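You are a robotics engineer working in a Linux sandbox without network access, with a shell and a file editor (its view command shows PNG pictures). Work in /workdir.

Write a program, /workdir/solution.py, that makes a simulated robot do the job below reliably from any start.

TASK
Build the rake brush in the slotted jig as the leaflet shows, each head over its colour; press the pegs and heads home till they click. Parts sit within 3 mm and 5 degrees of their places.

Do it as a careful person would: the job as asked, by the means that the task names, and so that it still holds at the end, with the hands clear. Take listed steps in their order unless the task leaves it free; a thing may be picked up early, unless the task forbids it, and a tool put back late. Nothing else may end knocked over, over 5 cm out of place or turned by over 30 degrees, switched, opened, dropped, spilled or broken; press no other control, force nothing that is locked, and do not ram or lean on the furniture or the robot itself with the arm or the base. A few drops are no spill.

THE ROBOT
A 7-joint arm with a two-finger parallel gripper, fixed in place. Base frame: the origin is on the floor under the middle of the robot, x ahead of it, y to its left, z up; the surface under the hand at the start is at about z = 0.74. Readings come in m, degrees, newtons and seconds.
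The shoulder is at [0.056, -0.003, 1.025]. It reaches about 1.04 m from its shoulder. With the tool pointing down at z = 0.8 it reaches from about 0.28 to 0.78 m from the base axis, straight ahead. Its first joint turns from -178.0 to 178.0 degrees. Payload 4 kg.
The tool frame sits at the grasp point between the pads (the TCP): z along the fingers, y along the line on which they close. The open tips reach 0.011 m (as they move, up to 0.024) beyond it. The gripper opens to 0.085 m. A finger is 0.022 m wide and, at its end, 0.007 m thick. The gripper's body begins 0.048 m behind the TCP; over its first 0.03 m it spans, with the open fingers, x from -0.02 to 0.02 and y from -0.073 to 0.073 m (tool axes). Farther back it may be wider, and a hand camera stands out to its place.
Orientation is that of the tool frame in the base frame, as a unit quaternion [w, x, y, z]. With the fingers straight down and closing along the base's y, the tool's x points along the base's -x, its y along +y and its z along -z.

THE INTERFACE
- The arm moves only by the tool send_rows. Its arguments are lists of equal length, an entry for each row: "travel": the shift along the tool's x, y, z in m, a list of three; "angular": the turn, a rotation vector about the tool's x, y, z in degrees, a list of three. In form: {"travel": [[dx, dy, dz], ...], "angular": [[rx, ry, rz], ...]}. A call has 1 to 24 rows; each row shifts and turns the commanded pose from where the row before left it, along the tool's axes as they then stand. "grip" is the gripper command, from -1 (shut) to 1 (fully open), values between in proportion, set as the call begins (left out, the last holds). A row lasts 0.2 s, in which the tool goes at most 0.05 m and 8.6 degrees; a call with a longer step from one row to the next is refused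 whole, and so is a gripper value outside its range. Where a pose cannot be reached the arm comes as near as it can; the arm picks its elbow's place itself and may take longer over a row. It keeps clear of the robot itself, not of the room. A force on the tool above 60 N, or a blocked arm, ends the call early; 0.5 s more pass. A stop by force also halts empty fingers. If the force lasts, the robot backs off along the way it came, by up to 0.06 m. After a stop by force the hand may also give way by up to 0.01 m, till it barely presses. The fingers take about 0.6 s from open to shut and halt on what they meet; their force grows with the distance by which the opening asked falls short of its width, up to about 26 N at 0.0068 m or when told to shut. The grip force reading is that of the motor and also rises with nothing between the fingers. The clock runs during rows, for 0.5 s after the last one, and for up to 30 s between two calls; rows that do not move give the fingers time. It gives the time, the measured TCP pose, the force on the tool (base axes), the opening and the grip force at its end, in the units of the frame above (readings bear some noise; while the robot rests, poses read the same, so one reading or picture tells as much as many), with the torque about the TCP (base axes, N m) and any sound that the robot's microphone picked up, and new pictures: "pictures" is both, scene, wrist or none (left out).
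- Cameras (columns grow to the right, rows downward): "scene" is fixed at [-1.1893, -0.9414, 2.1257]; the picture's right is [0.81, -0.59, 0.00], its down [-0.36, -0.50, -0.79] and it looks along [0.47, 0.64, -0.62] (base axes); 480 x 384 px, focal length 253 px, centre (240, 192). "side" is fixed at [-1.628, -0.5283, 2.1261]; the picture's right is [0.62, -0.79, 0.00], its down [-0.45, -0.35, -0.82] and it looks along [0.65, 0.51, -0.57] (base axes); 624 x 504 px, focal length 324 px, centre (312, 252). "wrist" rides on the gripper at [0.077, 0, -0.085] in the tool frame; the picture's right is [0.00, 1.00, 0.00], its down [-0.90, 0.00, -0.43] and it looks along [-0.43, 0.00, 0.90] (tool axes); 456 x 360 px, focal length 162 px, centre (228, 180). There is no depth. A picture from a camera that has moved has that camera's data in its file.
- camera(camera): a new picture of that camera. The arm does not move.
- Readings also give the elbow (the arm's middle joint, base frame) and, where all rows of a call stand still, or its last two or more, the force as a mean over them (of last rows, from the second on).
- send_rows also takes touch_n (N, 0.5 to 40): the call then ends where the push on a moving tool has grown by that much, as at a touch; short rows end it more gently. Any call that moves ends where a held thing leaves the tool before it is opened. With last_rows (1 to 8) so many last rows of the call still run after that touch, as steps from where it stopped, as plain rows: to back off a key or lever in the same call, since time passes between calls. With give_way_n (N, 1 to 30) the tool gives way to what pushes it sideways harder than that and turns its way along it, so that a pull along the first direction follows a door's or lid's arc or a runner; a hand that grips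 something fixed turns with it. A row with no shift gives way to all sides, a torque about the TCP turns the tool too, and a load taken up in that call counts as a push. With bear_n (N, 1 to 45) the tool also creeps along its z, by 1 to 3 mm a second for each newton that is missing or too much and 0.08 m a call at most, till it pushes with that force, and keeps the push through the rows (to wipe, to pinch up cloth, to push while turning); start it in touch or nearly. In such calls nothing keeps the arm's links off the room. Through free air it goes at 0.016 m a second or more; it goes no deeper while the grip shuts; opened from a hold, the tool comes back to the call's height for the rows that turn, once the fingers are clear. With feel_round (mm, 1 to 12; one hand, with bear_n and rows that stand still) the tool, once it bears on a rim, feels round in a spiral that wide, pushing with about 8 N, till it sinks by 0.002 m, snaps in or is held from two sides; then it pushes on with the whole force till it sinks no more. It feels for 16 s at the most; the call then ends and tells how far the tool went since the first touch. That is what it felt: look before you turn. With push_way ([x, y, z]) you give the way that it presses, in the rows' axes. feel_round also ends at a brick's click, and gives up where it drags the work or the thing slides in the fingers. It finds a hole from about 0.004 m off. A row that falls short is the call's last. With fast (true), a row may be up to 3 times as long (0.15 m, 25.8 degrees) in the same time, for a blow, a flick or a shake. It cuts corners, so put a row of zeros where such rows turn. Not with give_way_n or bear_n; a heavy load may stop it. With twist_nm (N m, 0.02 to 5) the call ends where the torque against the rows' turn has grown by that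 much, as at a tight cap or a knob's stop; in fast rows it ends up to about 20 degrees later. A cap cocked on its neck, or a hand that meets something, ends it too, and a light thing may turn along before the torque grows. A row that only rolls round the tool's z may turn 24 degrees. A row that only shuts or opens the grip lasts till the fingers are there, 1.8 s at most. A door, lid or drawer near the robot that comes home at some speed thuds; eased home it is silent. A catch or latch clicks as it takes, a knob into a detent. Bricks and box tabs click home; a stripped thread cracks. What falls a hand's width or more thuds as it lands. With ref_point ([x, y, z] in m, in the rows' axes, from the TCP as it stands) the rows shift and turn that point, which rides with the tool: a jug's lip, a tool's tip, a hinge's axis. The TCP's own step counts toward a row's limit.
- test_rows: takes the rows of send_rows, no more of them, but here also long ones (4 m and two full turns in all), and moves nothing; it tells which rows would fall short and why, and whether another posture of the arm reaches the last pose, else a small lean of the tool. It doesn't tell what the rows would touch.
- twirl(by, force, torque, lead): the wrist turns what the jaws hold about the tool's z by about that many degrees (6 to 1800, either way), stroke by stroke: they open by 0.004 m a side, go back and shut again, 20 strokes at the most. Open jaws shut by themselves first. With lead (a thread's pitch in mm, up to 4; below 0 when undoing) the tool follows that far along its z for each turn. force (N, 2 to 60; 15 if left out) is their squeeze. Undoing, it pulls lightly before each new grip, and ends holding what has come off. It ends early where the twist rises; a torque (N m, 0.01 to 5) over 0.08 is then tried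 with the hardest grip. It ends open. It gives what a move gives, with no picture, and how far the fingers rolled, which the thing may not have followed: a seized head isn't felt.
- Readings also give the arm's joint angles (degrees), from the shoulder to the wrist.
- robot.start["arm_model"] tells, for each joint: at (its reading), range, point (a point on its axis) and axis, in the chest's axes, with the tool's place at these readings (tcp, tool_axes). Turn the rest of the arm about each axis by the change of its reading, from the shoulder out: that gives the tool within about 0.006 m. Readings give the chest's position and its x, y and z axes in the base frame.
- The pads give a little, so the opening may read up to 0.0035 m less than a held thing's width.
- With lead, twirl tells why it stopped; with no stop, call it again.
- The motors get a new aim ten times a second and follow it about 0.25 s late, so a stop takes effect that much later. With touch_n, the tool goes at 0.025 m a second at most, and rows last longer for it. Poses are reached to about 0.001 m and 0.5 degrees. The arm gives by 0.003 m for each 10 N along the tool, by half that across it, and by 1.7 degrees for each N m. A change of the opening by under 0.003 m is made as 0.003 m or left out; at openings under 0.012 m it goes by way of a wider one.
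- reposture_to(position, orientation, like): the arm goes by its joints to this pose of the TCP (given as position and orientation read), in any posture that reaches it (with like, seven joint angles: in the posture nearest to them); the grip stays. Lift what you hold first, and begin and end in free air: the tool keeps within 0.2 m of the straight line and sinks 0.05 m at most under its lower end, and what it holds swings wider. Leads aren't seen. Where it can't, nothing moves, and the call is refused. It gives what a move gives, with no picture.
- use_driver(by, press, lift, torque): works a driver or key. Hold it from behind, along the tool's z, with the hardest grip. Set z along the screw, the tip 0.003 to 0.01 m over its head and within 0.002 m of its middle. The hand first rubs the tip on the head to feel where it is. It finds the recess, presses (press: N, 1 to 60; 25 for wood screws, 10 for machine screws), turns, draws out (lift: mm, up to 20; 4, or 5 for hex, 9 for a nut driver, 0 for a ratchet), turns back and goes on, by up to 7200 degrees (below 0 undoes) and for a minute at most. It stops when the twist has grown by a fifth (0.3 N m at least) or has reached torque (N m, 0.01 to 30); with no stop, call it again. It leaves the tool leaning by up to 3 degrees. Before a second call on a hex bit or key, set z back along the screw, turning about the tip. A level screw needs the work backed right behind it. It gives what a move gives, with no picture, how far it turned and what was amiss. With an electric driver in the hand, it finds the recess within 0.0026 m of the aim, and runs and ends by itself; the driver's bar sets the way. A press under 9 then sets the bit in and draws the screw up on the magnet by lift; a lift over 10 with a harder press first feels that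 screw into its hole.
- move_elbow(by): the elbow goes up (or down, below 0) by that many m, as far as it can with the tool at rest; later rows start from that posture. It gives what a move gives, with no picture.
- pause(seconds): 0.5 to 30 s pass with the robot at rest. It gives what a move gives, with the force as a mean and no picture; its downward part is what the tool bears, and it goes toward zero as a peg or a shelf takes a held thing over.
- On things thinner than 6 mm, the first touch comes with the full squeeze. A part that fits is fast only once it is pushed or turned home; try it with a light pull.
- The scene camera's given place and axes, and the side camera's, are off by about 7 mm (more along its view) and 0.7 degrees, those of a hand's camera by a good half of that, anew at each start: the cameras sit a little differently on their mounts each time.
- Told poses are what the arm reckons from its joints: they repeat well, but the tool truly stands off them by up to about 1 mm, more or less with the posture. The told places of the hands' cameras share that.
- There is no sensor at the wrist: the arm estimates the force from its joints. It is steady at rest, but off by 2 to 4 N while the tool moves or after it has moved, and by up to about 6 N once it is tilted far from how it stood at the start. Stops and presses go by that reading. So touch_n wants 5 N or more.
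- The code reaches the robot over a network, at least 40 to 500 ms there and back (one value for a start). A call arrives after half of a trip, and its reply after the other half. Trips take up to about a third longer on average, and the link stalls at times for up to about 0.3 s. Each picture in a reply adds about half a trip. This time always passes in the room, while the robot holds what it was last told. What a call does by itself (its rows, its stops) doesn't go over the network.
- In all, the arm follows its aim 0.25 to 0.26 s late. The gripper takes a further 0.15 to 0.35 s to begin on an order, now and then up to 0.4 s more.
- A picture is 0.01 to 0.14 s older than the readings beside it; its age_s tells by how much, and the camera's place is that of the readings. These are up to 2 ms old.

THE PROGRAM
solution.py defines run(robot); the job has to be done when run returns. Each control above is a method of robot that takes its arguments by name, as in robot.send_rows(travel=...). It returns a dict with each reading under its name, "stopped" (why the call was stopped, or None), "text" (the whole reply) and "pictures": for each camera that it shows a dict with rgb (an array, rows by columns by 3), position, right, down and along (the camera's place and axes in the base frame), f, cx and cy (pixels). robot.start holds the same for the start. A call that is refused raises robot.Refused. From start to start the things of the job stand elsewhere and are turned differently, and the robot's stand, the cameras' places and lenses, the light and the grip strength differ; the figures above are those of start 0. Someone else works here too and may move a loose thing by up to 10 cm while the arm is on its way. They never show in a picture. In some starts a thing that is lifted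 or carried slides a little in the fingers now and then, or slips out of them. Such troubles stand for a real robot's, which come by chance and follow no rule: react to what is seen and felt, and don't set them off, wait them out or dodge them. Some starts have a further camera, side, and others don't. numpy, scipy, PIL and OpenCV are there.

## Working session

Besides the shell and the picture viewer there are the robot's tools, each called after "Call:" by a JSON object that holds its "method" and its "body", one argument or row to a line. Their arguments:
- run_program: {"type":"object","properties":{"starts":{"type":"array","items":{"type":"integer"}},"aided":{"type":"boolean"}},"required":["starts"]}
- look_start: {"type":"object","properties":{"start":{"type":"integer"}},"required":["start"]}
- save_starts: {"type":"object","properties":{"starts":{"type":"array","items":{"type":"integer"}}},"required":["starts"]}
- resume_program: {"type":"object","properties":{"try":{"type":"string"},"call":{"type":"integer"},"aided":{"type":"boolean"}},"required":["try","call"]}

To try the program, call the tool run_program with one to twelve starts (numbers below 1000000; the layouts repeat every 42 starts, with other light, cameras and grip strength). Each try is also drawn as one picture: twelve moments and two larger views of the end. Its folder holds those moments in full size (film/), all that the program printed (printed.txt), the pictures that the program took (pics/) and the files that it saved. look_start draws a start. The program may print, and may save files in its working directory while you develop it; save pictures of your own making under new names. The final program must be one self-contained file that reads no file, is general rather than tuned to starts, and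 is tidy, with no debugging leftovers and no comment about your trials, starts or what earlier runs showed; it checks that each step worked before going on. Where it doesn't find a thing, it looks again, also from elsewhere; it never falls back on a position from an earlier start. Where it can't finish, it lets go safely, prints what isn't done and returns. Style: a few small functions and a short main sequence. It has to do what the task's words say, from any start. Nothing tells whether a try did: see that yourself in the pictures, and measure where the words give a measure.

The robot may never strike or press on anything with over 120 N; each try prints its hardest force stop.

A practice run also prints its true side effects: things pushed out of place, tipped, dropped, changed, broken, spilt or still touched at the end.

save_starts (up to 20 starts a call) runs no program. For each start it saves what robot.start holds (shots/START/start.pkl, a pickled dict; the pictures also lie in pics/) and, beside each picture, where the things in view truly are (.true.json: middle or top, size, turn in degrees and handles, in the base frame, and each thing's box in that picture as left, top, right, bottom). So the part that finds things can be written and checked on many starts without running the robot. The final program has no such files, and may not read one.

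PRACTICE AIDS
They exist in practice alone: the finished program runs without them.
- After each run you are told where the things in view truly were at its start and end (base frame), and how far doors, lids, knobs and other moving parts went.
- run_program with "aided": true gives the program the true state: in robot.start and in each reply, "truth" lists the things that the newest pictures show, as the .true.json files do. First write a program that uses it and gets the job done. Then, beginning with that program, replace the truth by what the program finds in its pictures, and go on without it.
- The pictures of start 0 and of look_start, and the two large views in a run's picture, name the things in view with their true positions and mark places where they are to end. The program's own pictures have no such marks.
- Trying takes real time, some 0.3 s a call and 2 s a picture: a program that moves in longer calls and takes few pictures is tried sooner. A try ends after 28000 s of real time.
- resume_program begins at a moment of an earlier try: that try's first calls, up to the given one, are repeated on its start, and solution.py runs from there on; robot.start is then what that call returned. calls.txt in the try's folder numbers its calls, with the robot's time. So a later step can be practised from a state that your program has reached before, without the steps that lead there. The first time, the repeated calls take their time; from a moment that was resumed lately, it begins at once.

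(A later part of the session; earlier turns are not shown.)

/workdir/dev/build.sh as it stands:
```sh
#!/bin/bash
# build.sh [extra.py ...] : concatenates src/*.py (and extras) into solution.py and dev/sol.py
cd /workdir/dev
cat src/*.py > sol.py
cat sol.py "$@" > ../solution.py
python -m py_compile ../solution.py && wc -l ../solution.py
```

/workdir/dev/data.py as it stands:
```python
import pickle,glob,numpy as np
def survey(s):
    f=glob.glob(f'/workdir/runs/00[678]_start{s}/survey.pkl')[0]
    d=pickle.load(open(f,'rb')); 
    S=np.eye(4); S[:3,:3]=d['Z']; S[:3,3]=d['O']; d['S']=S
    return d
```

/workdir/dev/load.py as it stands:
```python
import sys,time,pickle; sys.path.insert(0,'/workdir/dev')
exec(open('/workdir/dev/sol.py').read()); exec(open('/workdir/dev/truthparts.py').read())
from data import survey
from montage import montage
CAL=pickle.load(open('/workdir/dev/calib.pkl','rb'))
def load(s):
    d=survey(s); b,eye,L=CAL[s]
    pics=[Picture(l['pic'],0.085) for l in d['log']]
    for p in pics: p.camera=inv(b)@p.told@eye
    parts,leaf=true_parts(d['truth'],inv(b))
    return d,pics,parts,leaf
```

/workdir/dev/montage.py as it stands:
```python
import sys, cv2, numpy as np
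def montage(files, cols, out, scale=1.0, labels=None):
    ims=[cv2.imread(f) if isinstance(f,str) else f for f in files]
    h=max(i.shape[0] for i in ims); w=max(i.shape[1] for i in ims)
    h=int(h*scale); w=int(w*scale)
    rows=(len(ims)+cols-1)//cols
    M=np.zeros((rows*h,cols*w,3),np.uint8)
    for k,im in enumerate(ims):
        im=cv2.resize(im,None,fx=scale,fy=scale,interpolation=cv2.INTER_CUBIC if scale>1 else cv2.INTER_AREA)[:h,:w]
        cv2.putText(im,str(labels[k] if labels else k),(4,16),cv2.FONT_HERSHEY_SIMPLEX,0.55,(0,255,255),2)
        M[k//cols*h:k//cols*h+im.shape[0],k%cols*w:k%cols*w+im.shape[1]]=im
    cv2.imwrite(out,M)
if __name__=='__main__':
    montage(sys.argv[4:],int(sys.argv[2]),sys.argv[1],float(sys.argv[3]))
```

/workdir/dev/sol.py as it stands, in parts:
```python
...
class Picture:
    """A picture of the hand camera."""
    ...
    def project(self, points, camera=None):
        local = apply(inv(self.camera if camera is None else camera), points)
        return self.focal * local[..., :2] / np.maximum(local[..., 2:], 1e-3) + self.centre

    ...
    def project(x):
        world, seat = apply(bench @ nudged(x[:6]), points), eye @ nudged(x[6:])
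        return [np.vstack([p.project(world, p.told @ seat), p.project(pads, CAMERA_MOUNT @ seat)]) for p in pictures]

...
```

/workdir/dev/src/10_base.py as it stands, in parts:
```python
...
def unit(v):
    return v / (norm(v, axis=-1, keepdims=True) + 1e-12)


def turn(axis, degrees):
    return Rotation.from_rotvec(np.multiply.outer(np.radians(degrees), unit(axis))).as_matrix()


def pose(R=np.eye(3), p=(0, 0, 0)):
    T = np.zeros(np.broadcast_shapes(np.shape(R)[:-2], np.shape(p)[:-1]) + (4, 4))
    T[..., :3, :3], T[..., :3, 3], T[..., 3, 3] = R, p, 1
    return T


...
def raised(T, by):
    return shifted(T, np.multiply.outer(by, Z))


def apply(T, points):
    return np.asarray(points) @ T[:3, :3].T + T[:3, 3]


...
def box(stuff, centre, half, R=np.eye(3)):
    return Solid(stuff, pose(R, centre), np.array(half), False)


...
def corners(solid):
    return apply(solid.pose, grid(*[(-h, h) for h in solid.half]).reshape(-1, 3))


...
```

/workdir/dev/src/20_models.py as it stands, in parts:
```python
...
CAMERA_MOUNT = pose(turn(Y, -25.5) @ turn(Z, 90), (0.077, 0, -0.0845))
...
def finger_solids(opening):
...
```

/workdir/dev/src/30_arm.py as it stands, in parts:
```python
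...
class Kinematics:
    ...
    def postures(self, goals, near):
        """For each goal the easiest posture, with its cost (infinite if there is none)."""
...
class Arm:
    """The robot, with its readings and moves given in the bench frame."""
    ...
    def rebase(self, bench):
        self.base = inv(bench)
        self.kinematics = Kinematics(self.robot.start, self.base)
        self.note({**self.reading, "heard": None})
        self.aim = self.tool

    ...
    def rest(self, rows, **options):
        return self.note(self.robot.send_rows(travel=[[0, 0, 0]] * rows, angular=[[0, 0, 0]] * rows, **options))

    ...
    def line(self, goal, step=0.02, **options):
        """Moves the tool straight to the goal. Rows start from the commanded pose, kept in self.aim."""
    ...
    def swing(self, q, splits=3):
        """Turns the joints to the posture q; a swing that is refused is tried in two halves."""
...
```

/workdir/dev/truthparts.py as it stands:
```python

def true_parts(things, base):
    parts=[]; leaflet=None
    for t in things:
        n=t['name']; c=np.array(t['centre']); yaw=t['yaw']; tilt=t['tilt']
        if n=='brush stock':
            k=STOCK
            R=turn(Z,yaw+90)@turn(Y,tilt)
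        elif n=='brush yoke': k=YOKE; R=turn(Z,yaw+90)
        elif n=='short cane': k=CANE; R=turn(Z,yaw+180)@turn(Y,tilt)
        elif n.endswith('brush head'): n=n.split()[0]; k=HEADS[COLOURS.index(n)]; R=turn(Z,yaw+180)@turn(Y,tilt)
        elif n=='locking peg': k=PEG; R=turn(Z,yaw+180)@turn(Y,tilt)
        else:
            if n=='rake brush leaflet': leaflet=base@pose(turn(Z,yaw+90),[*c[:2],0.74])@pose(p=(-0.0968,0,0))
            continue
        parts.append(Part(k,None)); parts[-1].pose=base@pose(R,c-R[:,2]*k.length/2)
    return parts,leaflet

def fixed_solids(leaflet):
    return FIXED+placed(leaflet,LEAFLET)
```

```bash
cd /workdir/runs/015_start6; sed -i 's/{.stopped in row.*//; s/the force on the tool changed by as much as was aske.*/TOUCH/' log.txt; grep -n '== mount' log.txt | tr '\n' ' '; echo; sed -n '/== mount stock/,/== mount cane/p' log.txt | cut -c1-130;  sed -n '/== mount yoke/,/== mount heather/p' log.txt | grep -v 'repo\|fit' | cut -c1-130 | head -120
```

```text
55:== mount stock 86:== mount cane 112:== mount cane 133:== mount cane 154:== mount cane 175:== mount cane 196:== mount yoke 231:== mount peg 287:== mount peg 362:== mount hemp head 396:== mount heather head 
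== mount stock
   #33 t81 send  [-76.3, 79.1, 174.3] w85.1 [0.4, -0.4, 0.6]  
   #34 t82 send {'grip': 1.0} [-76.1, 79.1, 173.9] w85.1 [0.4, -0.3, 0.6]  
   #35 t85 repo  [-121.8, 236.6, 94.4] w85.1 [2.0, -0.9, -1.4]  
   #36 t86 send  [-121.9, 236.6, 94.5] w85.1 [2.0, -0.9, -1.3]  
   #37 t89 repo  [-95.4, 237.3, 95.3] w85.1 [-0.3, 0.4, 0.2]  
   #38 t90 send  [-95.4, 237.2, 95.0] w85.1 [-0.1, 0.4, 0.3]  
    fit stock 0.89 [-109.0, 170.0, 11.0]
  located stock [-109.0, 170.0, 11.0] true-est [0.4, -0.4, 0.6] tilt 90/90 0.9s
  pick cost 5.9 w26 [-117.0, 170.0, 26.0] z [-0.79 -0.   -0.61] goal [0.0, 0.0, 26.0] put z [ 0.61 -0.   -0.79]
   #39 t92 send {'grip': -0.011764705882353121} [-95.4, 237.2, 95.0] w42.1 [-0.2, 0.4, 0.3]  
   #40 t96 repo  [-99.4, 223.9, 87.9] w42.1 [1.0, 1.0, -0.6]  
   #41 t100 repo  [-103.9, 210.4, 81.7] w42.1 [1.7, 1.2, -1.0]  
   #42 t103 repo  [-108.1, 197.1, 74.3] w42.1 [2.3, 0.1, -1.7]  
   #43 t106 repo  [-112.5, 183.6, 67.3] w42.1 [3.3, -0.1, -1.6]  
   #44 t110 repo  [-116.8, 170.2, 60.7] w42.1 [3.7, 0.9, -1.9]  
   #45 t112 send {'touch_n': 7} [-116.4, 170.5, 25.7] w42.1 [4.2, 0.2, -1.4]  
   #46 t114 send {'grip': -1.0} [-116.3, 170.2, 25.9] w26.0 [3.7, 0.3, -1.2]  
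   #47 t114 send  [-116.8, 169.9, 60.5] w26.0 [3.5, -0.0, -3.9]  
   held stock true-est [0.9, -0.2, 1.0] tilt 90/90
   #49 t116 repo  [-116.9, 169.4, 90.7] w26.0 [2.8, -0.1, -3.7]  
   #50 t118 repo  [-82.8, 113.0, 107.3] w26.0 [1.5, -0.5, -1.5]  
   #51 t121 repo  [-48.7, 56.7, 122.6] w26.0 [0.4, 0.4, 0.5]  
   #52 t124 repo  [-15.2, 0.1, 139.4] w26.0 [-1.4, 0.0, 2.1]  
   #53 t126 repo  [-14.7, -0.3, 108.8] w26.0 [-1.5, -0.3, 2.0]  
   #54 t126 send  [-15.0, 0.3, 99.6] w26.0 [-0.4, 0.0, 1.7]  
   #55 t128 send {'touch_n': 7} [-14.9, -0.6, 72.8] w26.0 [-0.7, -0.4, 1.8]  
   #56 t129 send  [-14.9, -0.6, 72.7] w26.0 [-0.1, -0.2, 1.9]  
   #57 t130 send {'grip': -0.19999999999999996} [-15.7, -1.1, 72.6] w34.5 [-3.7, -0.3, 0.5]  
   #58 t131 send  [-39.6, -0.6, 104.8] w34.5 [-0.1, -0.3, 2.1]  
   mounted stock true-est [0.3, -0.5, 0.6] tilt 0/0
== mount cane
== mount yoke
   #160 t254 send  [1.7, 45.3, 240.7] w20.5 [1.8, -0.6, -1.2]  
   #161 t256 send {'grip': 1.0} [1.8, 45.3, 240.6] w85.1 [1.9, -0.6, -1.3]  
   #165 t263 send  [-75.0, -72.3, 128.6] w85.1 [0.8, 0.4, 1.5]  
   #168 t270 send  [-104.3, -52.3, 134.1] w85.1 [2.5, -0.2, -1.0]  
  located yoke [-76.0, -10.0, 5.0] true-est [0.0, 0.2, 0.6] tilt 0/0 0.9s
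  pick cost 2.9 w22 [-80.0, -52.0, 28.0] z [ 0.05  0.5  -0.87] goal [0.0, 0.0, 123.0] put z [ 0.    0.5  -0.87]
   #169 t271 send {'grip': -0.10588235294117654} [-104.3, -52.3, 134.1] w37.5 [2.4, -0.1, -0.9]  
   #174 t281 send {'touch_n': 7} [-80.5, -52.5, 27.6] w37.5 [1.9, 0.2, 0.9]  
   #175 t282 send {'grip': -1.0} [-80.4, -52.5, 27.8] w22.1 [1.9, 0.1, 1.0]  
   #176 t283 send  [-80.5, -52.3, 62.5] w22.1 [1.0, 0.4, -0.7]  
   held yoke true-est [0.3, 0.0, 1.0] tilt 0/0
   #181 t288 send  [-0.5, -43.2, 200.8] w22.1 [1.9, -0.1, 0.7]  
   #182 t291 send {'touch_n': 7} [0.3, -43.3, 150.3] w22.1 [1.8, -0.0, 3.6]  
   #183 t292 send  [0.8, -43.7, 150.1] w22.1 [1.4, -0.0, 6.0]  
   #184 t293 send  [0.7, -43.6, 150.0] w22.1 [1.4, -0.8, 9.1]  
   #185 t294 send  [0.8, -43.8, 149.9] w22.1 [1.1, -1.3, 12.1]  
   #186 t296 send  [1.0, -44.8, 149.9] w22.1 [0.3, -1.6, 16.2]  
   #187 t296 send  [0.9, -44.8, 150.2] w22.1 [1.3, 0.1, 1.6]  
   #188 t298 send {'grip': -0.2941176470588236} [1.0, -44.9, 150.2] w29.7 [1.2, -0.3, 0.2]  
   #189 t299 send  [0.9, -64.7, 184.9] w29.9 [1.5, 0.4, -0.9]  
   mounted yoke true-est [0.3, 0.5, 0.6] tilt 0/0
== mount peg
   #191 t300 send  [0.2, -64.9, 214.1] w29.9 [1.3, -0.5, -1.5]  
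   #192 t301 send {'grip': 1.0} [0.6, -64.7, 214.3] w85.1 [1.3, -0.3, -1.2]  
   #196 t308 send  [-145.0, 35.9, 68.0] w85.1 [1.9, -0.0, -0.3]  
   #198 t313 send  [-120.5, -99.6, 91.6] w85.1 [0.9, -0.1, 1.5]  
  located peg [-164.0, -50.0, 6.0] true-est [0.6, -0.2, 0.1] tilt 90/90 0.8s
  pick cost 4.4 w13 [-178.0, -23.0, 25.0] z [ 0.34 -0.71 -0.61] goal [0.0, -66.0, 113.0] put z [ 0.3   0.53 -0.79]
   #199 t314 send {'grip': -0.3176470588235295} [-120.5, -99.5, 91.4] w28.8 [0.9, -0.1, 1.4]  
   #203 t325 send {'touch_n': 7} [-177.4, -22.9, 24.3] w28.8 [-0.5, 0.3, 3.5]  
   #204 t326 send {'grip': -1.0} [-177.4, -22.9, 24.3] w12.9 [-0.6, 0.3, 3.5]  
   #205 t327 send  [-177.6, -22.8, 59.4] w12.9 [-0.2, 0.1, 1.8]  
   held peg true-est [0.8, -0.2, 0.9] tilt 90/90
   #215 t346 send  [-8.7, -81.7, 189.0] w12.9 [1.4, 0.2, 1.1]  
   #216 t348 send {'touch_n': 7} [-8.2, -81.5, 166.6] w12.9 [1.2, 0.2, 2.0] stopped in row 2: TOUCH
   #217 t349 send  [-8.5, -81.9, 166.5] w12.9 [1.6, -1.1, 4.6]  
   #218 t350 send  [-8.2, -82.3, 166.0] w12.9 [0.8, -1.0, 7.7]  
   #219 t351 send  [-8.4, -82.3, 165.5] w12.9 [1.6, -0.9, 9.2]  
   #220 t352 send  [-8.2, -82.8, 164.9] w12.9 [1.2, -0.5, 11.7]  
   #221 t354 send  [-8.3, -83.1, 164.1] w12.9 [0.6, -0.4, 13.7]  
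   #222 t354 send  [-8.5, -82.9, 164.4] w12.9 [1.1, 0.4, 2.3]  
   #223 t355 send {'grip': -0.5058823529411766} [-8.6, -82.9, 164.2] w21.6 [0.7, 0.1, 1.2]  
   #224 t357 send  [-21.0, -104.2, 196.3] w21.6 [0.2, 0.4, 0.2]  
  press peg
   #225 t358 send {'grip': -0.7176470588235294} [-21.0, -104.1, 196.4] w12.4 [0.2, 0.5, -0.0]  
   #227 t362 send {'grip': -1.0} [0.4, -65.5, 220.7] w0.0 [0.7, 0.3, -0.6]  
   #228 t364 send {'touch_n': 6} [0.6, -66.5, 179.3] w0.0 [1.1, -0.0, 0.3] stopped in row 3: TOUCH
   #229 t365 send  [0.5, -67.0, 178.8] w0.0 [1.4, -1.1, 4.1]  
   #230 t366 send  [0.3, -67.8, 178.0] w0.0 [1.6, -1.8, 5.3]  
   #231 t368 send  [0.8, -68.0, 177.7] w0.0 [1.2, -1.7, 8.6]  
   #232 t369 send  [1.1, -68.2, 177.5] w0.0 [0.9, -1.5, 11.3]  
   #233 t370 send  [1.5, -68.3, 177.3] w0.0 [0.8, -1.4, 13.0]  
   #234 t371 send  [1.0, -68.5, 173.3] w0.0 [1.1, -2.2, 11.3]  
   #235 t372 send  [1.4, -68.6, 171.0] w0.0 [0.9, -2.1, 11.7]  
   #236 t373 send  [1.4, -68.5, 168.7] w0.0 [0.8, -2.1, 11.0]  {'heard': 'snap'}
   #237 t375 send  [1.0, -68.9, 206.5] w0.0 [0.7, 1.0, -0.4]  
   mounted peg true-est [0.2, 0.5, 0.1] tilt 1/0
== mount peg
   #239 t376 send  [0.6, -68.0, 237.1] w0.0 [1.7, 0.1, -0.6]  
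   #240 t377 send {'grip': 1.0} [1.1, -68.4, 237.2] w85.1 [1.5, 0.3, -0.3]  
   #244 t383 send  [-164.0, 153.2, 62.5] w85.1 [1.6, 0.2, -0.4]  
   #246 t387 send  [-121.5, 44.5, 95.8] w85.1 [1.2, 0.5, -0.1]  
  located peg [-180.0, 62.0, 6.0] true-est [0.9, -0.6, 0.1] tilt 90/90 0.6s
  plan_parking True 0.9s
  PARK peg
  pick cost 1.2 w13 [-187.0, 71.0, 28.0] z [-0.17  0.19 -0.97] goal [-120.0, -21.0, 7.0] put z [ 0.    0.26 -0.97]
   #247 t390 send {'grip': -0.3176470588235295} [-121.5, 44.5, 95.8] w29.2 [1.3, 0.4, -0.1]  
   #250 t398 send {'touch_n': 7} [-187.7, 70.3, 27.6] w29.2 [1.6, -0.4, 0.0]  
   #251 t399 send {'grip': -1.0} [-187.7, 70.3, 27.6] w12.9 [1.7, -0.4, 0.0]  
   #252 t400 send  [-186.7, 70.6, 62.7] w12.9 [2.5, 0.3, -1.1]  
   held peg true-est [0.4, -0.5, 1.0] tilt 90/90
   #255 t404 send {'touch_n': 7} [-120.1, 10.9, 28.0] w12.9 [1.4, 0.6, 0.2]  
   #256 t404 send  [-119.9, 10.9, 28.3] w12.9 [1.5, 0.6, 0.1]  
   #257 t406 send {'grip': -0.5058823529411766} [-119.9, 11.1, 27.4] w21.6 [1.5, 0.9, 0.4]  
   #258 t407 send  [-120.1, 0.9, 66.8] w21.6 [0.7, 0.9, -1.4]  
   #259 t408 send  [-120.3, 0.7, 96.4] w21.6 [2.2, 0.2, -0.6]  
   #260 t409 send {'grip': 1.0} [-120.0, 1.2, 96.6] w85.1 [2.4, -0.0, -0.6]  
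   #262 t412 send  [-133.4, 66.7, 90.7] w85.1 [2.3, -0.2, -1.2]  
   #265 t418 send  [-69.9, 0.5, 102.6] w85.1 [1.3, 0.6, 0.7]  
  located peg [-117.0, -1.0, 7.0] true-est [0.9, -0.6, -0.4] tilt 90/90 1.1s
  pick cost 2.4 w13 [-117.0, 29.0, 25.0] z [ 0.   -0.79 -0.61] goal [0.0, 66.0, 113.0] put z [ 0.    0.61 -0.79]
   #266 t420 send {'grip': -0.3176470588235295} [-70.0, 0.6, 102.5] w29.2 [1.3, 0.6, 0.7]  
   #269 t427 send {'touch_n': 7} [-116.6, 29.0, 24.2] w28.8 [1.0, 0.6, 1.6]  
   #270 t428 send {'grip': -1.0} [-116.6, 29.0, 24.2] w12.9 [0.8, 0.4, 1.7]  
   #271 t429 send  [-117.0, 28.9, 59.5] w12.9 [0.4, -0.4, 0.8]  
   held peg true-est [-0.9, -1.6, 1.3] tilt 89/90
   #277 t438 send  [0.2, 48.4, 188.6] w12.9 [1.2, -0.1, -1.2]  
   #278 t440 send {'touch_n': 7} [0.2, 49.5, 171.6] w12.9 [1.7, -2.1, -2.4] stopped in row 2: TOUCH
   #279 t441 send  [0.3, 48.9, 169.6] w12.9 [2.1, -0.7, -0.7]  
   #280 t442 send  [0.3, 48.9, 169.1] w12.9 [2.1, 0.3, 1.2]  
   #281 t443 send  [0.5, 49.6, 167.6] w12.9 [2.1, 1.2, 3.1]  
   #282 t444 send  [0.6, 49.9, 167.1] w12.9 [2.0, 1.6, 5.1]  
   #283 t446 send  [0.6, 50.1, 166.9] w12.9 [2.2, 1.6, 7.0]  
   #284 t447 send  [0.4, 50.0, 165.6] w12.9 [2.1, 1.7, 10.0]  
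   #285 t448 send  [0.6, 49.4, 166.0] w12.9 [1.9, -0.2, -1.2]  
   #286 t449 send {'grip': -0.5058823529411766} [0.6, 49.6, 166.3] w21.6 [2.0, 0.5, -0.8]  
   #287 t450 send  [0.0, 25.0, 198.0] w21.6 [2.6, 0.1, -2.1]  
  press peg
   #288 t451 send {'grip': -0.7176470588235294} [0.1, 25.1, 197.9] w11.5 [2.6, 0.1, -1.9]  
   #292 t456 send {'grip': -1.0} [-0.0, 65.9, 221.0] w0.0 [1.6, 0.6, 1.0]  
   #293 t459 send {'touch_n': 6} [0.4, 66.2, 179.6] w0.0 [1.7, 0.1, 0.2] stopped in row 3: TOUCH
   #294 t460 send  [0.1, 66.5, 179.3] w0.0 [1.8, 1.3, 2.6]  
   #295 t461 send  [0.4, 67.1, 178.8] w0.0 [1.4, 1.3, 5.4]  
   #296 t463 send  [0.7, 67.4, 178.5] w0.0 [0.9, 0.9, 8.9]  
   #297 t464 send  [1.6, 67.1, 178.4] w0.0 [0.8, 1.9, 10.5]  
   #298 t465 send  [1.7, 67.7, 177.3] w0.0 [0.5, 1.3, 13.2]  
   #299 t466 send  [1.4, 67.8, 173.5] w0.0 [0.1, 2.5, 10.6]  
   #300 t467 send  [1.5, 67.5, 171.4] w0.0 [0.1, 2.6, 10.7]  
   #301 t468 send  [1.1, 67.7, 169.1] w0.0 [0.4, 2.8, 10.5]  {'heard': 'snap'}
   #302 t470 send  [1.2, 67.7, 208.0] w0.0 [1.7, 0.7, -1.4]  
   mounted peg true-est [0.4, -0.5, 0.1] tilt 1/0
== mount hemp head
   #304 t470 send  [1.1, 67.6, 238.4] w0.0 [1.3, 0.3, -1.4]  
   #305 t472 send {'grip': 1.0} [1.1, 67.5, 238.0] w85.1 [1.7, 0.6, -1.2]  
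   #309 t478 send  [-123.3, -195.7, 99.6] w85.1 [0.6, 0.3, 1.0]  
   #311 t482 send  [-105.7, -82.9, 66.0] w85.1 [1.7, 1.1, -1.4]  
  located hemp head [-165.0, -153.0, 9.0] true-est [0.6, -1.5, 0.3] tilt 90/90 1.5s
  pick cost 2.2 w18 [-162.0, -164.0, 28.0] z [-0.12  0.7  -0.71] goal [0.0, -44.0, 153.0] put z [-0.   -0.71 -0.71]
   #312 t486 send {'grip': -0.19999999999999996} [-105.7, -82.9, 66.0] w34.5 [1.7, 1.0, -1.4]  
```

```bash
cd /workdir/runs/015_start6; ls . film; sed -n '/== mount heather/,$p' log.txt | head -22 | cut -c1-130; sed -n '/#205 /,/#215 /p' log.txt | cut -c1-130; sed -n '/== mount hemp/,/== mount heather/p' log.txt | tail -22 | cut -c1-130
```

```text
.:
calls.txt
dump.pkl
film
film.png
log.txt
pics
printed.txt
solution.py

film:
00_0s.png
01_30s.png
02_56s.png
03_96s.png
04_124s.png
05_158s.png
06_188s.png
07_234s.png
08_291s.png
09_364s.png
10_454s.png
11_548s.png
== mount heather head
   #334 t515 send  [-0.0, 2.6, 255.6] w25.5 [0.9, 0.3, 0.4]  
   #335 t516 send {'grip': 1.0} [0.2, 2.9, 254.9] w85.1 [1.3, -0.0, 0.6]  
   #336 t521 repo  [-9.0, 159.2, 97.4] w85.1 [0.8, 0.3, 0.3]  
   #337 t522 send  [-8.9, 159.3, 97.5] w85.1 [0.8, 0.3, 0.3]  
   #338 t526 repo  [-37.1, 170.2, 87.5] w85.1 [2.6, 0.2, -1.1]  
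   #339 t526 send  [-37.0, 170.3, 87.7] w85.1 [2.6, 0.2, -1.2]  
    fit heather head 0.62 [-22.0, 98.0, 9.0]
  located heather head [-22.0, 98.0, 9.0] true-est [0.2, 1.7, 0.3] tilt 90/90 1.8s
  plan_parking True 5.4s
  PARK heather head
  pick cost 2.4 w18 [-24.0, 107.0, 32.0] z [ 0.03 -0.13 -0.99] goal [-154.0, 0.0, 10.0] put z [ 0.13 -0.26 -0.96]
   #340 t534 send {'grip': -0.19999999999999996} [-37.0, 170.3, 87.7] w34.5 [2.6, 0.2, -1.2]  
   #341 t535 repo  [-37.0, 170.4, 118.2] w34.5 [2.5, 0.6, -1.8]  
   #342 t539 repo  [-32.4, 149.3, 110.6] w34.5 [1.6, -0.3, -0.4]  
   #343 t542 repo  [-28.3, 128.1, 103.8] w34.5 [1.5, -0.1, -1.1]  
   #344 t545 repo  [-23.8, 106.4, 96.5] w34.5 [0.6, 0.7, 0.6]  
   #345 t546 repo  [-23.2, 106.7, 66.4] w34.5 [1.4, 0.6, 0.8]  
   #346 t548 send {'touch_n': 7} [-22.1, 108.2, 56.0] w34.5 [1.3, 0.8, -0.0] stopped in row 2: TOUCH
!! pick something is in the way at the heather head
!! park something is in the way at the heather head
!! mount something is in the way at the heather head
   #205 t327 send  [-177.6, -22.8, 59.4] w12.9 [-0.2, 0.1, 1.8]  
   held peg true-est [0.8, -0.2, 0.9] tilt 90/90
   #207 t328 repo  [-158.6, -14.1, 87.3] w12.9 [0.8, -0.0, 1.0]  
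   #208 t334 repo  [-121.5, -42.3, 165.2] w12.9 [0.0, 0.5, 1.8]  
   REFUSED reposture_to it found no way there; nothing moved
   REFUSED reposture_to it found no way there; nothing moved
   #209 t336 repo  [-14.4, -76.9, 216.1] w12.9 [-0.1, 0.4, 2.2]  
   #210 t338 repo  [33.9, -71.1, 251.8] w12.9 [-1.6, 0.6, 2.9]  
   REFUSED reposture_to it found no way there; nothing moved
   #211 t340 repo  [17.9, -53.9, 246.9] w12.9 [0.4, 0.4, 2.3]  
   #212 t342 repo  [-65.2, -61.4, 212.0] w12.9 [1.2, -0.6, 1.4]  
   #213 t344 repo  [-9.1, -81.4, 258.3] w12.9 [0.7, 0.7, 0.1]  
   #214 t345 repo  [-9.3, -81.4, 198.0] w12.9 [1.0, 0.5, 1.7]  
   #215 t346 send  [-8.7, -81.7, 189.0] w12.9 [1.4, 0.2, 1.1]  
   #313 t488 repo  [-133.6, -123.9, 63.8] w34.5 [3.4, 0.2, -0.8]  
   #314 t491 repo  [-162.6, -164.7, 62.9] w34.5 [3.0, 0.2, -1.4]  
   #315 t493 send {'touch_n': 7} [-162.8, -164.5, 27.4] w34.5 [2.9, -0.9, 0.5]  
   #316 t494 send {'grip': -1.0} [-162.8, -164.5, 27.5] w17.3 [2.8, -0.9, 0.5]  
   #317 t495 send  [-162.4, -164.8, 62.4] w17.3 [3.6, -0.2, -0.9]  
   held hemp head true-est [0.4, -1.2, 0.4] tilt 90/90
   #319 t496 repo  [-162.3, -164.6, 91.6] w17.3 [2.9, -0.5, -1.8]  
   #320 t499 repo  [-80.9, -95.1, 175.6] w17.3 [2.6, -1.4, -2.1]  
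   #321 t502 repo  [0.0, -26.3, 259.6] w17.3 [0.8, -0.3, -0.1]  
   #322 t503 repo  [-0.2, -26.4, 228.9] w17.3 [1.5, 0.7, 1.5]  
   #323 t504 send  [-0.2, -25.8, 218.5] w17.3 [1.0, 0.7, 2.4]  
   #324 t505 send {'touch_n': 7} [0.1, -26.5, 203.5] w17.3 [1.6, 0.5, 2.1] stopped in row 2: TOUCH
   #325 t506 send  [0.3, -26.3, 203.0] w17.3 [1.3, -0.6, 5.7]  
   #326 t508 send  [0.1, -26.0, 202.7] w17.3 [1.9, -1.0, 9.3]  
   #327 t509 send  [0.5, -26.8, 202.2] w17.3 [1.4, -0.2, 12.3]  
   #328 t510 send  [0.4, -26.4, 201.7] w17.3 [1.0, -0.2, 13.9]  
   #329 t511 send  [0.5, -25.9, 197.7] w17.3 [1.6, 0.1, 11.4]  {'heard': 'snap'}
   #330 t512 send  [0.5, -25.6, 197.9] w17.3 [2.1, 0.2, 4.6]  
   #331 t513 send {'grip': -0.3882352941176471} [0.5, -25.9, 197.0] w25.5 [1.9, 0.4, 1.7]  
   #332 t514 send  [-0.1, 2.9, 225.4] w25.5 [1.7, 0.1, 0.8]  
   mounted hemp head true-est [0.2, 0.5, 1.6] tilt 1/0
== mount heather head
```

View /workdir/runs/015_start6/film.png

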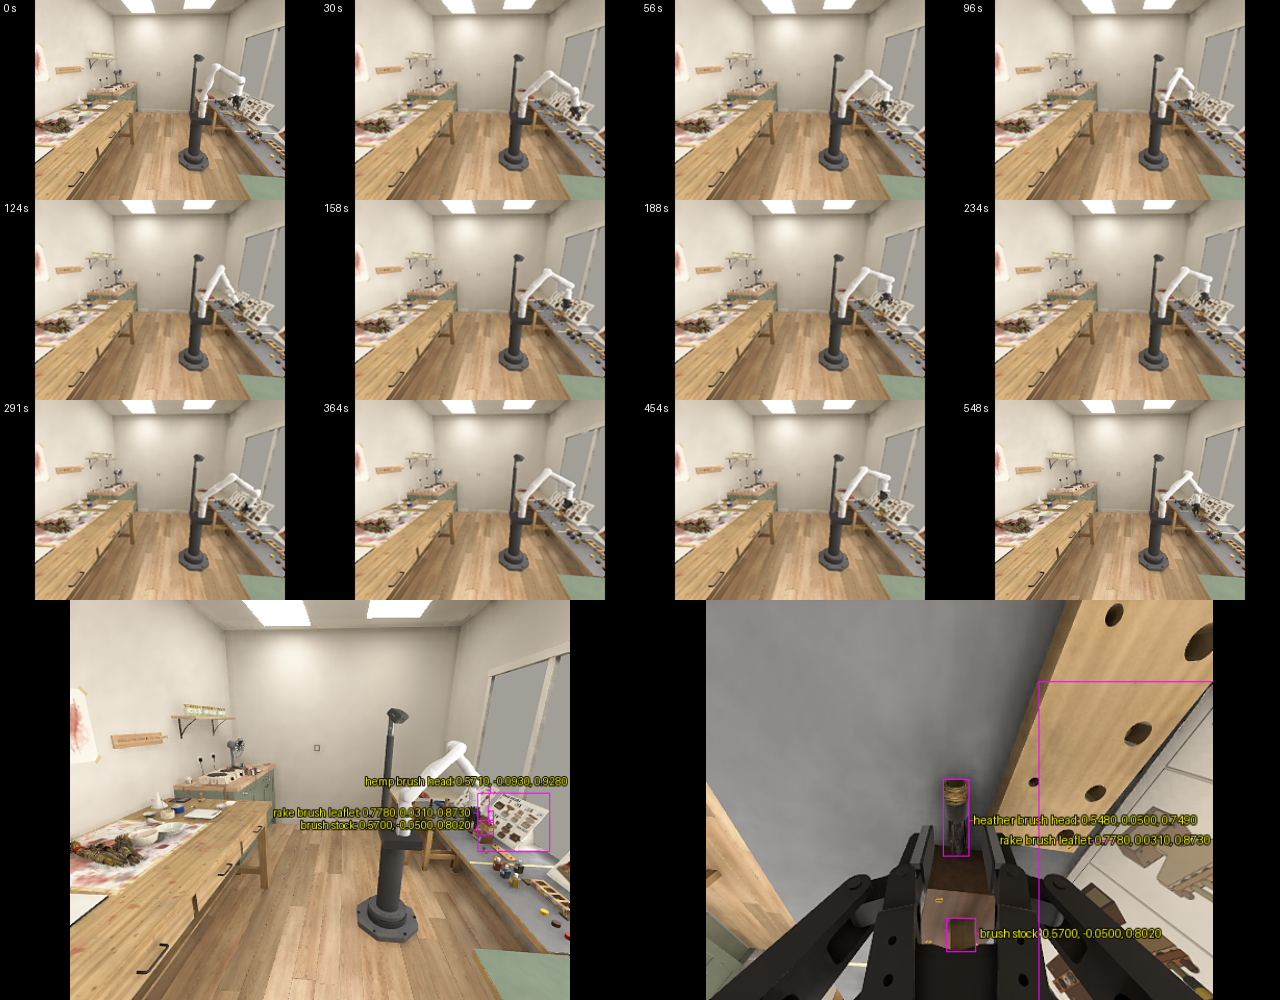

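```bash
cd /workdir/dev; tail -4 ../runs/015_start6/calls.txt | cut -c1-200; cat > exp4.py <<'E'

def run(robot):
    arm=Arm(robot); arm.rebase(pose(turn(Z,0.09),(0.5697,-0.0495,0.7394)))
    print(arm.tool.round(3), np.degrees(arm.q).round())
    for i in range(12):
        r=arm.line(raised(arm.aim,-0.0025))
        print((arm.tool[:3,3]*1000).round(1),np.round(r['contact_force'],1),np.round(r['wrist_torque'],2))
        if r['contact_force'][2]>10: break
E
./build.sh exp4.py
```

```text
343 541.9 s reposture_to
344 545.2 s reposture_to
345 546.2 s reposture_to
346 547.8 s send_rows
1127 ../solution.py
```

Call:
{"method": "resume_program", "body": {
  "try": "015_start6",
  "call": 348
}}

```text
refused: call: 1 to 346 in that try
```

Call:
{"method": "resume_program", "body": {
  "try": "015_start6",
  "call": 345
}}

```text
start 6: the program ran to its end; ended at 550 s after 7 calls; force stops 0; side effects: rake peg1 is still touched; picture: runs/016_start6/film.png
truly, at the start (base frame, m): brush stock middle [0.461, 0.12, 0.751], turned -90.0 degrees; brush yoke middle [0.494, -0.059, 0.745], turned 84.0 degrees; short cane middle [0.637, 0.222, 0.778], turned -90.0 degrees; short cane middle [0.637, 0.181, 0.778], turned -90.0 degrees; short cane middle [0.637, 0.14, 0.778], turned -90.0 degrees; short cane middle [0.637, 0.099, 0.778], turned -90.0 degrees; short cane middle [0.637, 0.058, 0.778], turned -90.0 degrees; flax brush head middle [0.509, -0.332, 0.749], turned 43.0 degrees; pine brush head middle [0.526, -0.383, 0.749], turned 123.0 degrees; rush brush head middle [0.505, -0.221, 0.749], turned -105.0 degrees; heather brush head middle [0.548, 0.05, 0.749], turned 103.0 degrees; hemp brush head middle [0.406, -0.204, 0.749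], turned 99.0 degrees; locking peg middle [0.391, 0.012, 0.746], turned -48.0 degrees; locking peg middle [0.406, -0.1, 0.746], turned -64.0 degrees; madder ink bottle middle [0.46, -0.44, 0.775], turned -95.0 degrees; woad ink bottle middle [0.46, -0.515, 0.775], turned -84.0 degrees
truly, at the end (base frame, m): brush stock middle [0.57, -0.049, 0.802], turned -90.0 degrees; brush yoke middle [0.571, -0.047, 0.868], turned 90.0 degrees; heather brush head middle [0.548, 0.05, 0.749], turned 103.0 degrees; hemp brush head middle [0.571, -0.09, 0.929], turned 90.0 degrees; rake brush leaflet middle [0.778, 0.031, 0.873], turned -86.0 degrees; twine bridle middle [0.46, 0.335, 0.749], turned -90.0 degrees; new tuft middle [0.56, 0.38, 0.777], turned -90.0 degrees; brass collar middle [0.46, 0.41, 0.751], turned -90.0 degrees; clamp ring middle [0.46, 0.49, 0.744], turned -90.0 degrees
[[-0.197  0.98   0.026 -0.023]
 [ 0.971  0.199 -0.129  0.107]
 [-0.132 -0.001 -0.991  0.067]
 [ 0.     0.     0.     1.   ]] [ 6. 41. -8. 96. 19. 44. 76.]
[-23.7 106.6  64. ] [1.3 0.9 1.1] [-0.05  0.23 -0.04]
[-23.6 107.   61.8] [1.  0.8 1.1] [-0.01  0.24 -0.07]
[-23.2 106.9  59. ] [1.1 0.8 1.5] [-0.04  0.27 -0.08]
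[-23.3 106.9  57.5] [1.  1.  2.8] [-0.12  0.12 -0.05]
[-22.7 107.6  56.5] [1.2 1.8 5.3] [-0.32  0.15 -0.09]
[-22.5 108.1  55.5] [0.4 1.6 7.7] [-0.48  0.03 -0.08]
[-21.9 108.6  54.8] [ 0.   2.3 10.5] [-0.69 -0.08 -0.1 ]
```

```bash
cd /workdir/dev; cat > exp4.py <<'E'
import pickle
def run(robot):
    arm=Arm(robot); out=[]
    cam=robot.start['pictures']['side']; c=np.array(cam['position']); sh=np.array([0.056,0,1.025])
    d=unit(c-sh); side=unit(np.cross(d,Z))
    p=sh+0.68*d+0.3*side
    sight=unit(p-c); z=unit(side-sight*(side@sight))
    R0=np.array([np.cross(sight,z),sight,z]).T
    arm.swing(np.radians([-50,0,0,70,0,60,0]))
    for roll in (0,45,90,135,180):
        T=pose(R0@turn(Z,roll),p); q,cost=arm.kinematics.postures(T[None],arm.q); print(cost,np.degrees(q).round())
        if not np.isfinite(cost[0]): continue
        arm.swing(q[0]); arm.rest(1)
        out.append((arm.tool,robot.camera(camera='side')['pictures']['side']))
    pickle.dump(out,open('hand.pkl','wb'))
E
./build.sh exp4.py
```

```text
1134 ../solution.py
```

Call:
{"method": "run_program", "body": {
  "starts": [6],
  "aided": true
}}

```text
start 6: the program crashed; ended at 9 s after 6 calls; force stops 0; side effects: none; picture: runs/017_start6/film.png
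truly, at the start (base frame, m): brush stock middle [0.461, 0.12, 0.751], turned -90.0 degrees; brush yoke middle [0.494, -0.059, 0.745], turned 84.0 degrees; short cane middle [0.637, 0.222, 0.778], turned -90.0 degrees; short cane middle [0.637, 0.181, 0.778], turned -90.0 degrees; short cane middle [0.637, 0.14, 0.778], turned -90.0 degrees; short cane middle [0.637, 0.099, 0.778], turned -90.0 degrees; short cane middle [0.637, 0.058, 0.778], turned -90.0 degrees; flax brush head middle [0.509, -0.332, 0.749], turned 43.0 degrees; pine brush head middle [0.526, -0.383, 0.749], turned 123.0 degrees; rush brush head middle [0.505, -0.221, 0.749], turned -105.0 degrees; heather brush head middle [0.548, 0.05, 0.749], turned 103.0 degrees; hemp brush head middle [0.406, -0.204, 0.749], turned 99.0 degrees; locking peg middle [0.391, 0.012, 0.746], turned -48.0 degrees; locking peg middle [0.406, -0.1, 0.746], turned -64.0 degrees; madder ink bottle middle [0.46, -0.44, 0.775], turned -95.0 degrees; woad ink bottle middle [0.46, -0.515, 0.775], turned -84.0 degrees
truly, at the end (base frame, m): brush stock middle [0.461, 0.12, 0.751], turned -90.0 degrees; brush yoke middle [0.494, -0.059, 0.745], turned 84.0 degrees; short cane middle [0.637, 0.099, 0.778], turned -90.0 degrees; short cane middle [0.637, 0.058, 0.778], turned -90.0 degrees; flax brush head middle [0.509, -0.332, 0.749], turned 43.0 degrees; pine brush head middle [0.526, -0.383, 0.749], turned 123.0 degrees; rush brush head middle [0.505, -0.221, 0.749], turned -105.0 degrees; hemp brush head middle [0.406, -0.204, 0.749], turned 99.0 degrees
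link.py", line 53, in _answer
Refused: it found no way there; nothing moved

During handling of the above exception, another exception occurred:

Traceback (most recent call last):
  File "solution.py", line 361, in swing
    self.note(self.robot.reposture_to(position=tool[:3, 3].tolist(), orientation=[w, x, y, z],
              ~~~~~~~~~~~~~~~~~~~~~~~^^^^^^^^^^^^^^^^^^^^^^^^^^^^^^^^^^^^^^^^^^^^^^^^^^^^^^^^^
Refused: it found no way there; nothing moved

During handling of the above exception, another exception occurred:

Traceback (most recent call last):
  File "solution.py", line 361, in swing
    self.note(self.robot.reposture_to(position=tool[:3, 3].tolist(), orientation=[w, x, y, z],
              ~~~~~~~~~~~~~~~~~~~~~~~^^^^^^^^^^^^^^^^^^^^^^^^^^^^^^^^^^^^^^^^^^^^^^^^^^^^^^^^^
Refused: it found no way there; nothing moved

During handling of the above exception, another exception occurred:

Traceback (most recent call last):
  File "solution.py", line 1132, in run
    arm.swing(q[0]); arm.rest(1)
    ~~~~~~~~~^^^^^^
  File "solution.py", line 366, in swing
    self.swing((self.q + q) / 2, splits - 1)
    ~~~~~~~~~~^^^^^^^^^^^^^^^^^^^^^^^^^^^^^^
  File "solution.py", line 366, in swing
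    self.swing((self.q + q) / 2, splits - 1)
    ~~~~~~~~~~^^^^^^^^^^^^^^^^^^^^^^^^^^^^^^
  File "solution.py", line 367, in swing
    return self.swing(q, splits - 1)
           ~~~~~~~~~~^^^^^^^^^^^^^^^
  File "solution.py", line 365, in swing
    raise Trouble(f"the arm refused a move: {refusal}")
<run_path>.Trouble: the arm refused a move: it found no way there; nothing moved
```

```bash
cd /workdir/dev; cat > exp4.py <<'E'
import pickle
def run(robot):
    arm=Arm(robot); out=[]
    cam=robot.start['pictures']['side']; c=np.array(cam['position']); print(c,robot.start['pictures']['scene']['position'])
    arm.swing(np.radians([-50,10,0,70,0,60,0]))
    h=np.degrees(np.arctan2(c[1],c[0])); h=np.sign(h)*min(abs(h)-35,120)
    try:
        for a in np.linspace(-50,h,5): arm.swing(np.radians([a,10,0,70,0,60,0]))
        for roll in (0,45,90,135,-45,-90):
            arm.swing(np.radians([h,30,0,40,0,20,roll])); arm.rest(1)
            out.append((arm.tool,robot.camera(camera='side')['pictures']['side'],robot.camera(camera='scene')['pictures']['scene']))
    except Trouble as e: print(e)
    pickle.dump(out,open('hand.pkl','wb'))
E
./build.sh exp4.py
```

```text
1132 ../solution.py
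```

Call:
{"method": "run_program", "body": {
  "starts": [0],
  "aided": true
}}

```text
start 0: the program ran to its end; ended at 48 s after 30 calls; force stops 0; side effects: none; picture: runs/018_start0/film.png
truly, at the start (base frame, m): brush stock middle [0.458, -0.35, 0.751], turned -109.0 degrees; brush yoke middle [0.252, -0.625, 0.745], turned 46.0 degrees; short cane middle [0.678, -0.364, 0.778], turned -135.0 degrees; short cane middle [0.649, -0.393, 0.778], turned -135.0 degrees; short cane middle [0.62, -0.422, 0.778], turned -135.0 degrees; short cane middle [0.591, -0.451, 0.778], turned -135.0 degrees; short cane middle [0.562, -0.48, 0.778], turned -135.0 degrees; flax brush head middle [0.285, -0.687, 0.761], turned 61.0 degrees; pine brush head middle [0.292, -0.791, 0.749], turned 1.0 degrees; rush brush head middle [0.186, -0.591, 0.749], turned 155.0 degrees; heather brush head middle [0.249, -0.81, 0.749], turned 92.0 degrees; hemp brush head middle [0.34, -0.508, 0.749], turned 134.0 degrees
truly, at the end (base frame, m): brush stock middle [0.458, -0.35, 0.751], turned -109.0 degrees; brush yoke middle [0.252, -0.625, 0.745], turned 46.0 degrees; flax brush head middle [0.285, -0.687, 0.761], turned 61.0 degrees; rush brush head middle [0.186, -0.591, 0.749], turned 155.0 degrees; heather brush head middle [0.249, -0.81, 0.749], turned 92.0 degrees
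[-1.628  -0.5283  2.1261] [-1.1893 -0.9414  2.1257]
```

```bash
cd /workdir/dev; cat > t6.py <<'E'
exec(open('/workdir/dev/load.py').read())
out=pickle.load(open('/workdir/runs/018_start0/hand.pkl','rb')); ims=[]
for T,*shots in out:
  for sh in shots[:1]:
    p=Picture(sh,0.085); c=apply(T,[0,0,-0.1]); u=p.project(c); d=norm(p.camera[:3,3]-c); z=300/(0.36*p.focal/d)
    M=np.c_[z*np.eye(2),150-z*u]
    im=cv2.warpAffine((255*(sh['rgb'][...,::-1]/255)**0.6).astype('u1'),M,(300,300),flags=cv2.INTER_CUBIC)
    for a,col in (([0,0,0],(0,255,0)),([0.077,0,-0.085],(0,0,255)),([-0.057,0.014,-0.082],(255,0,0))):
        cv2.circle(im,tuple((M@[*p.project(apply(T,a)),1]).astype(int).tolist()),3,col,1)
    print(round(d,2),(T[:3,:3].T@unit(c-p.camera[:3,3])).round(2)); ims.append(im)
montage(ims,3,'/workdir/view/m.png',1)
E
python t6.py
```

```text
1.48 [-0.43 -0.81 -0.4 ]
1.48 [ 0.27 -0.88 -0.4 ]
1.48 [ 0.81 -0.43 -0.39]
1.48 [ 0.88  0.27 -0.4 ]
1.48 [-0.87 -0.28 -0.4 ]
1.48 [-0.81  0.43 -0.4 ]
```

View /workdir/view/m.png

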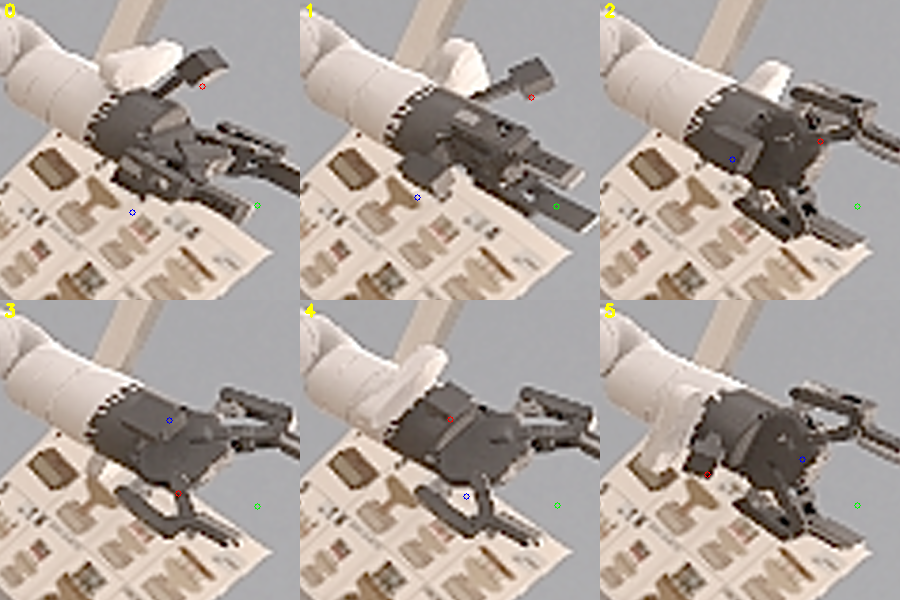

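```bash
cd /workdir/dev; cat > t6.py <<'E'
exec(open('/workdir/dev/load.py').read())
out=pickle.load(open('/workdir/runs/018_start0/hand.pkl','rb')); ims=[]
B=[box('a',(-0.044,0,-0.104),(0.014,0.022,0.023)),box('a',(0.056,0,-0.155),(0.017,0.046,0.014)),box('a',CAMERA_MOUNT[:3,3]-0.015*CAMERA_MOUNT[:3,2],(0.021,0.021,0.013),CAMERA_MOUNT[:3,:3])]+finger_solids(0.085)[::4]
for T,*shots in out:
  for sh in shots[:1]:
    p=Picture(sh,0.085); c=apply(T,[0,0,-0.1]); u=p.project(c); d=norm(p.camera[:3,3]-c); z=400/(0.3*p.focal/d)
    M=np.c_[z*np.eye(2),200-z*u]; off=np.array([-1.6,-2.2])
    im=cv2.warpAffine((255*(sh['rgb'][...,::-1]/255)**0.5).astype('u1'),np.c_[M[:,:2],M[:,2]-z*off],(400,400),flags=cv2.INTER_CUBIC)
    for b in B:
        P=(p.project(apply(T,corners(b)))*z+M[:,2]).round().astype('i4')
        cv2.polylines(im,[cv2.convexHull(P)],True,(0,255,0),1)
    ims.append(im)
montage(ims,3,'/workdir/view/m.png',1)
E
python t6.py
```

```text
(no output)
```

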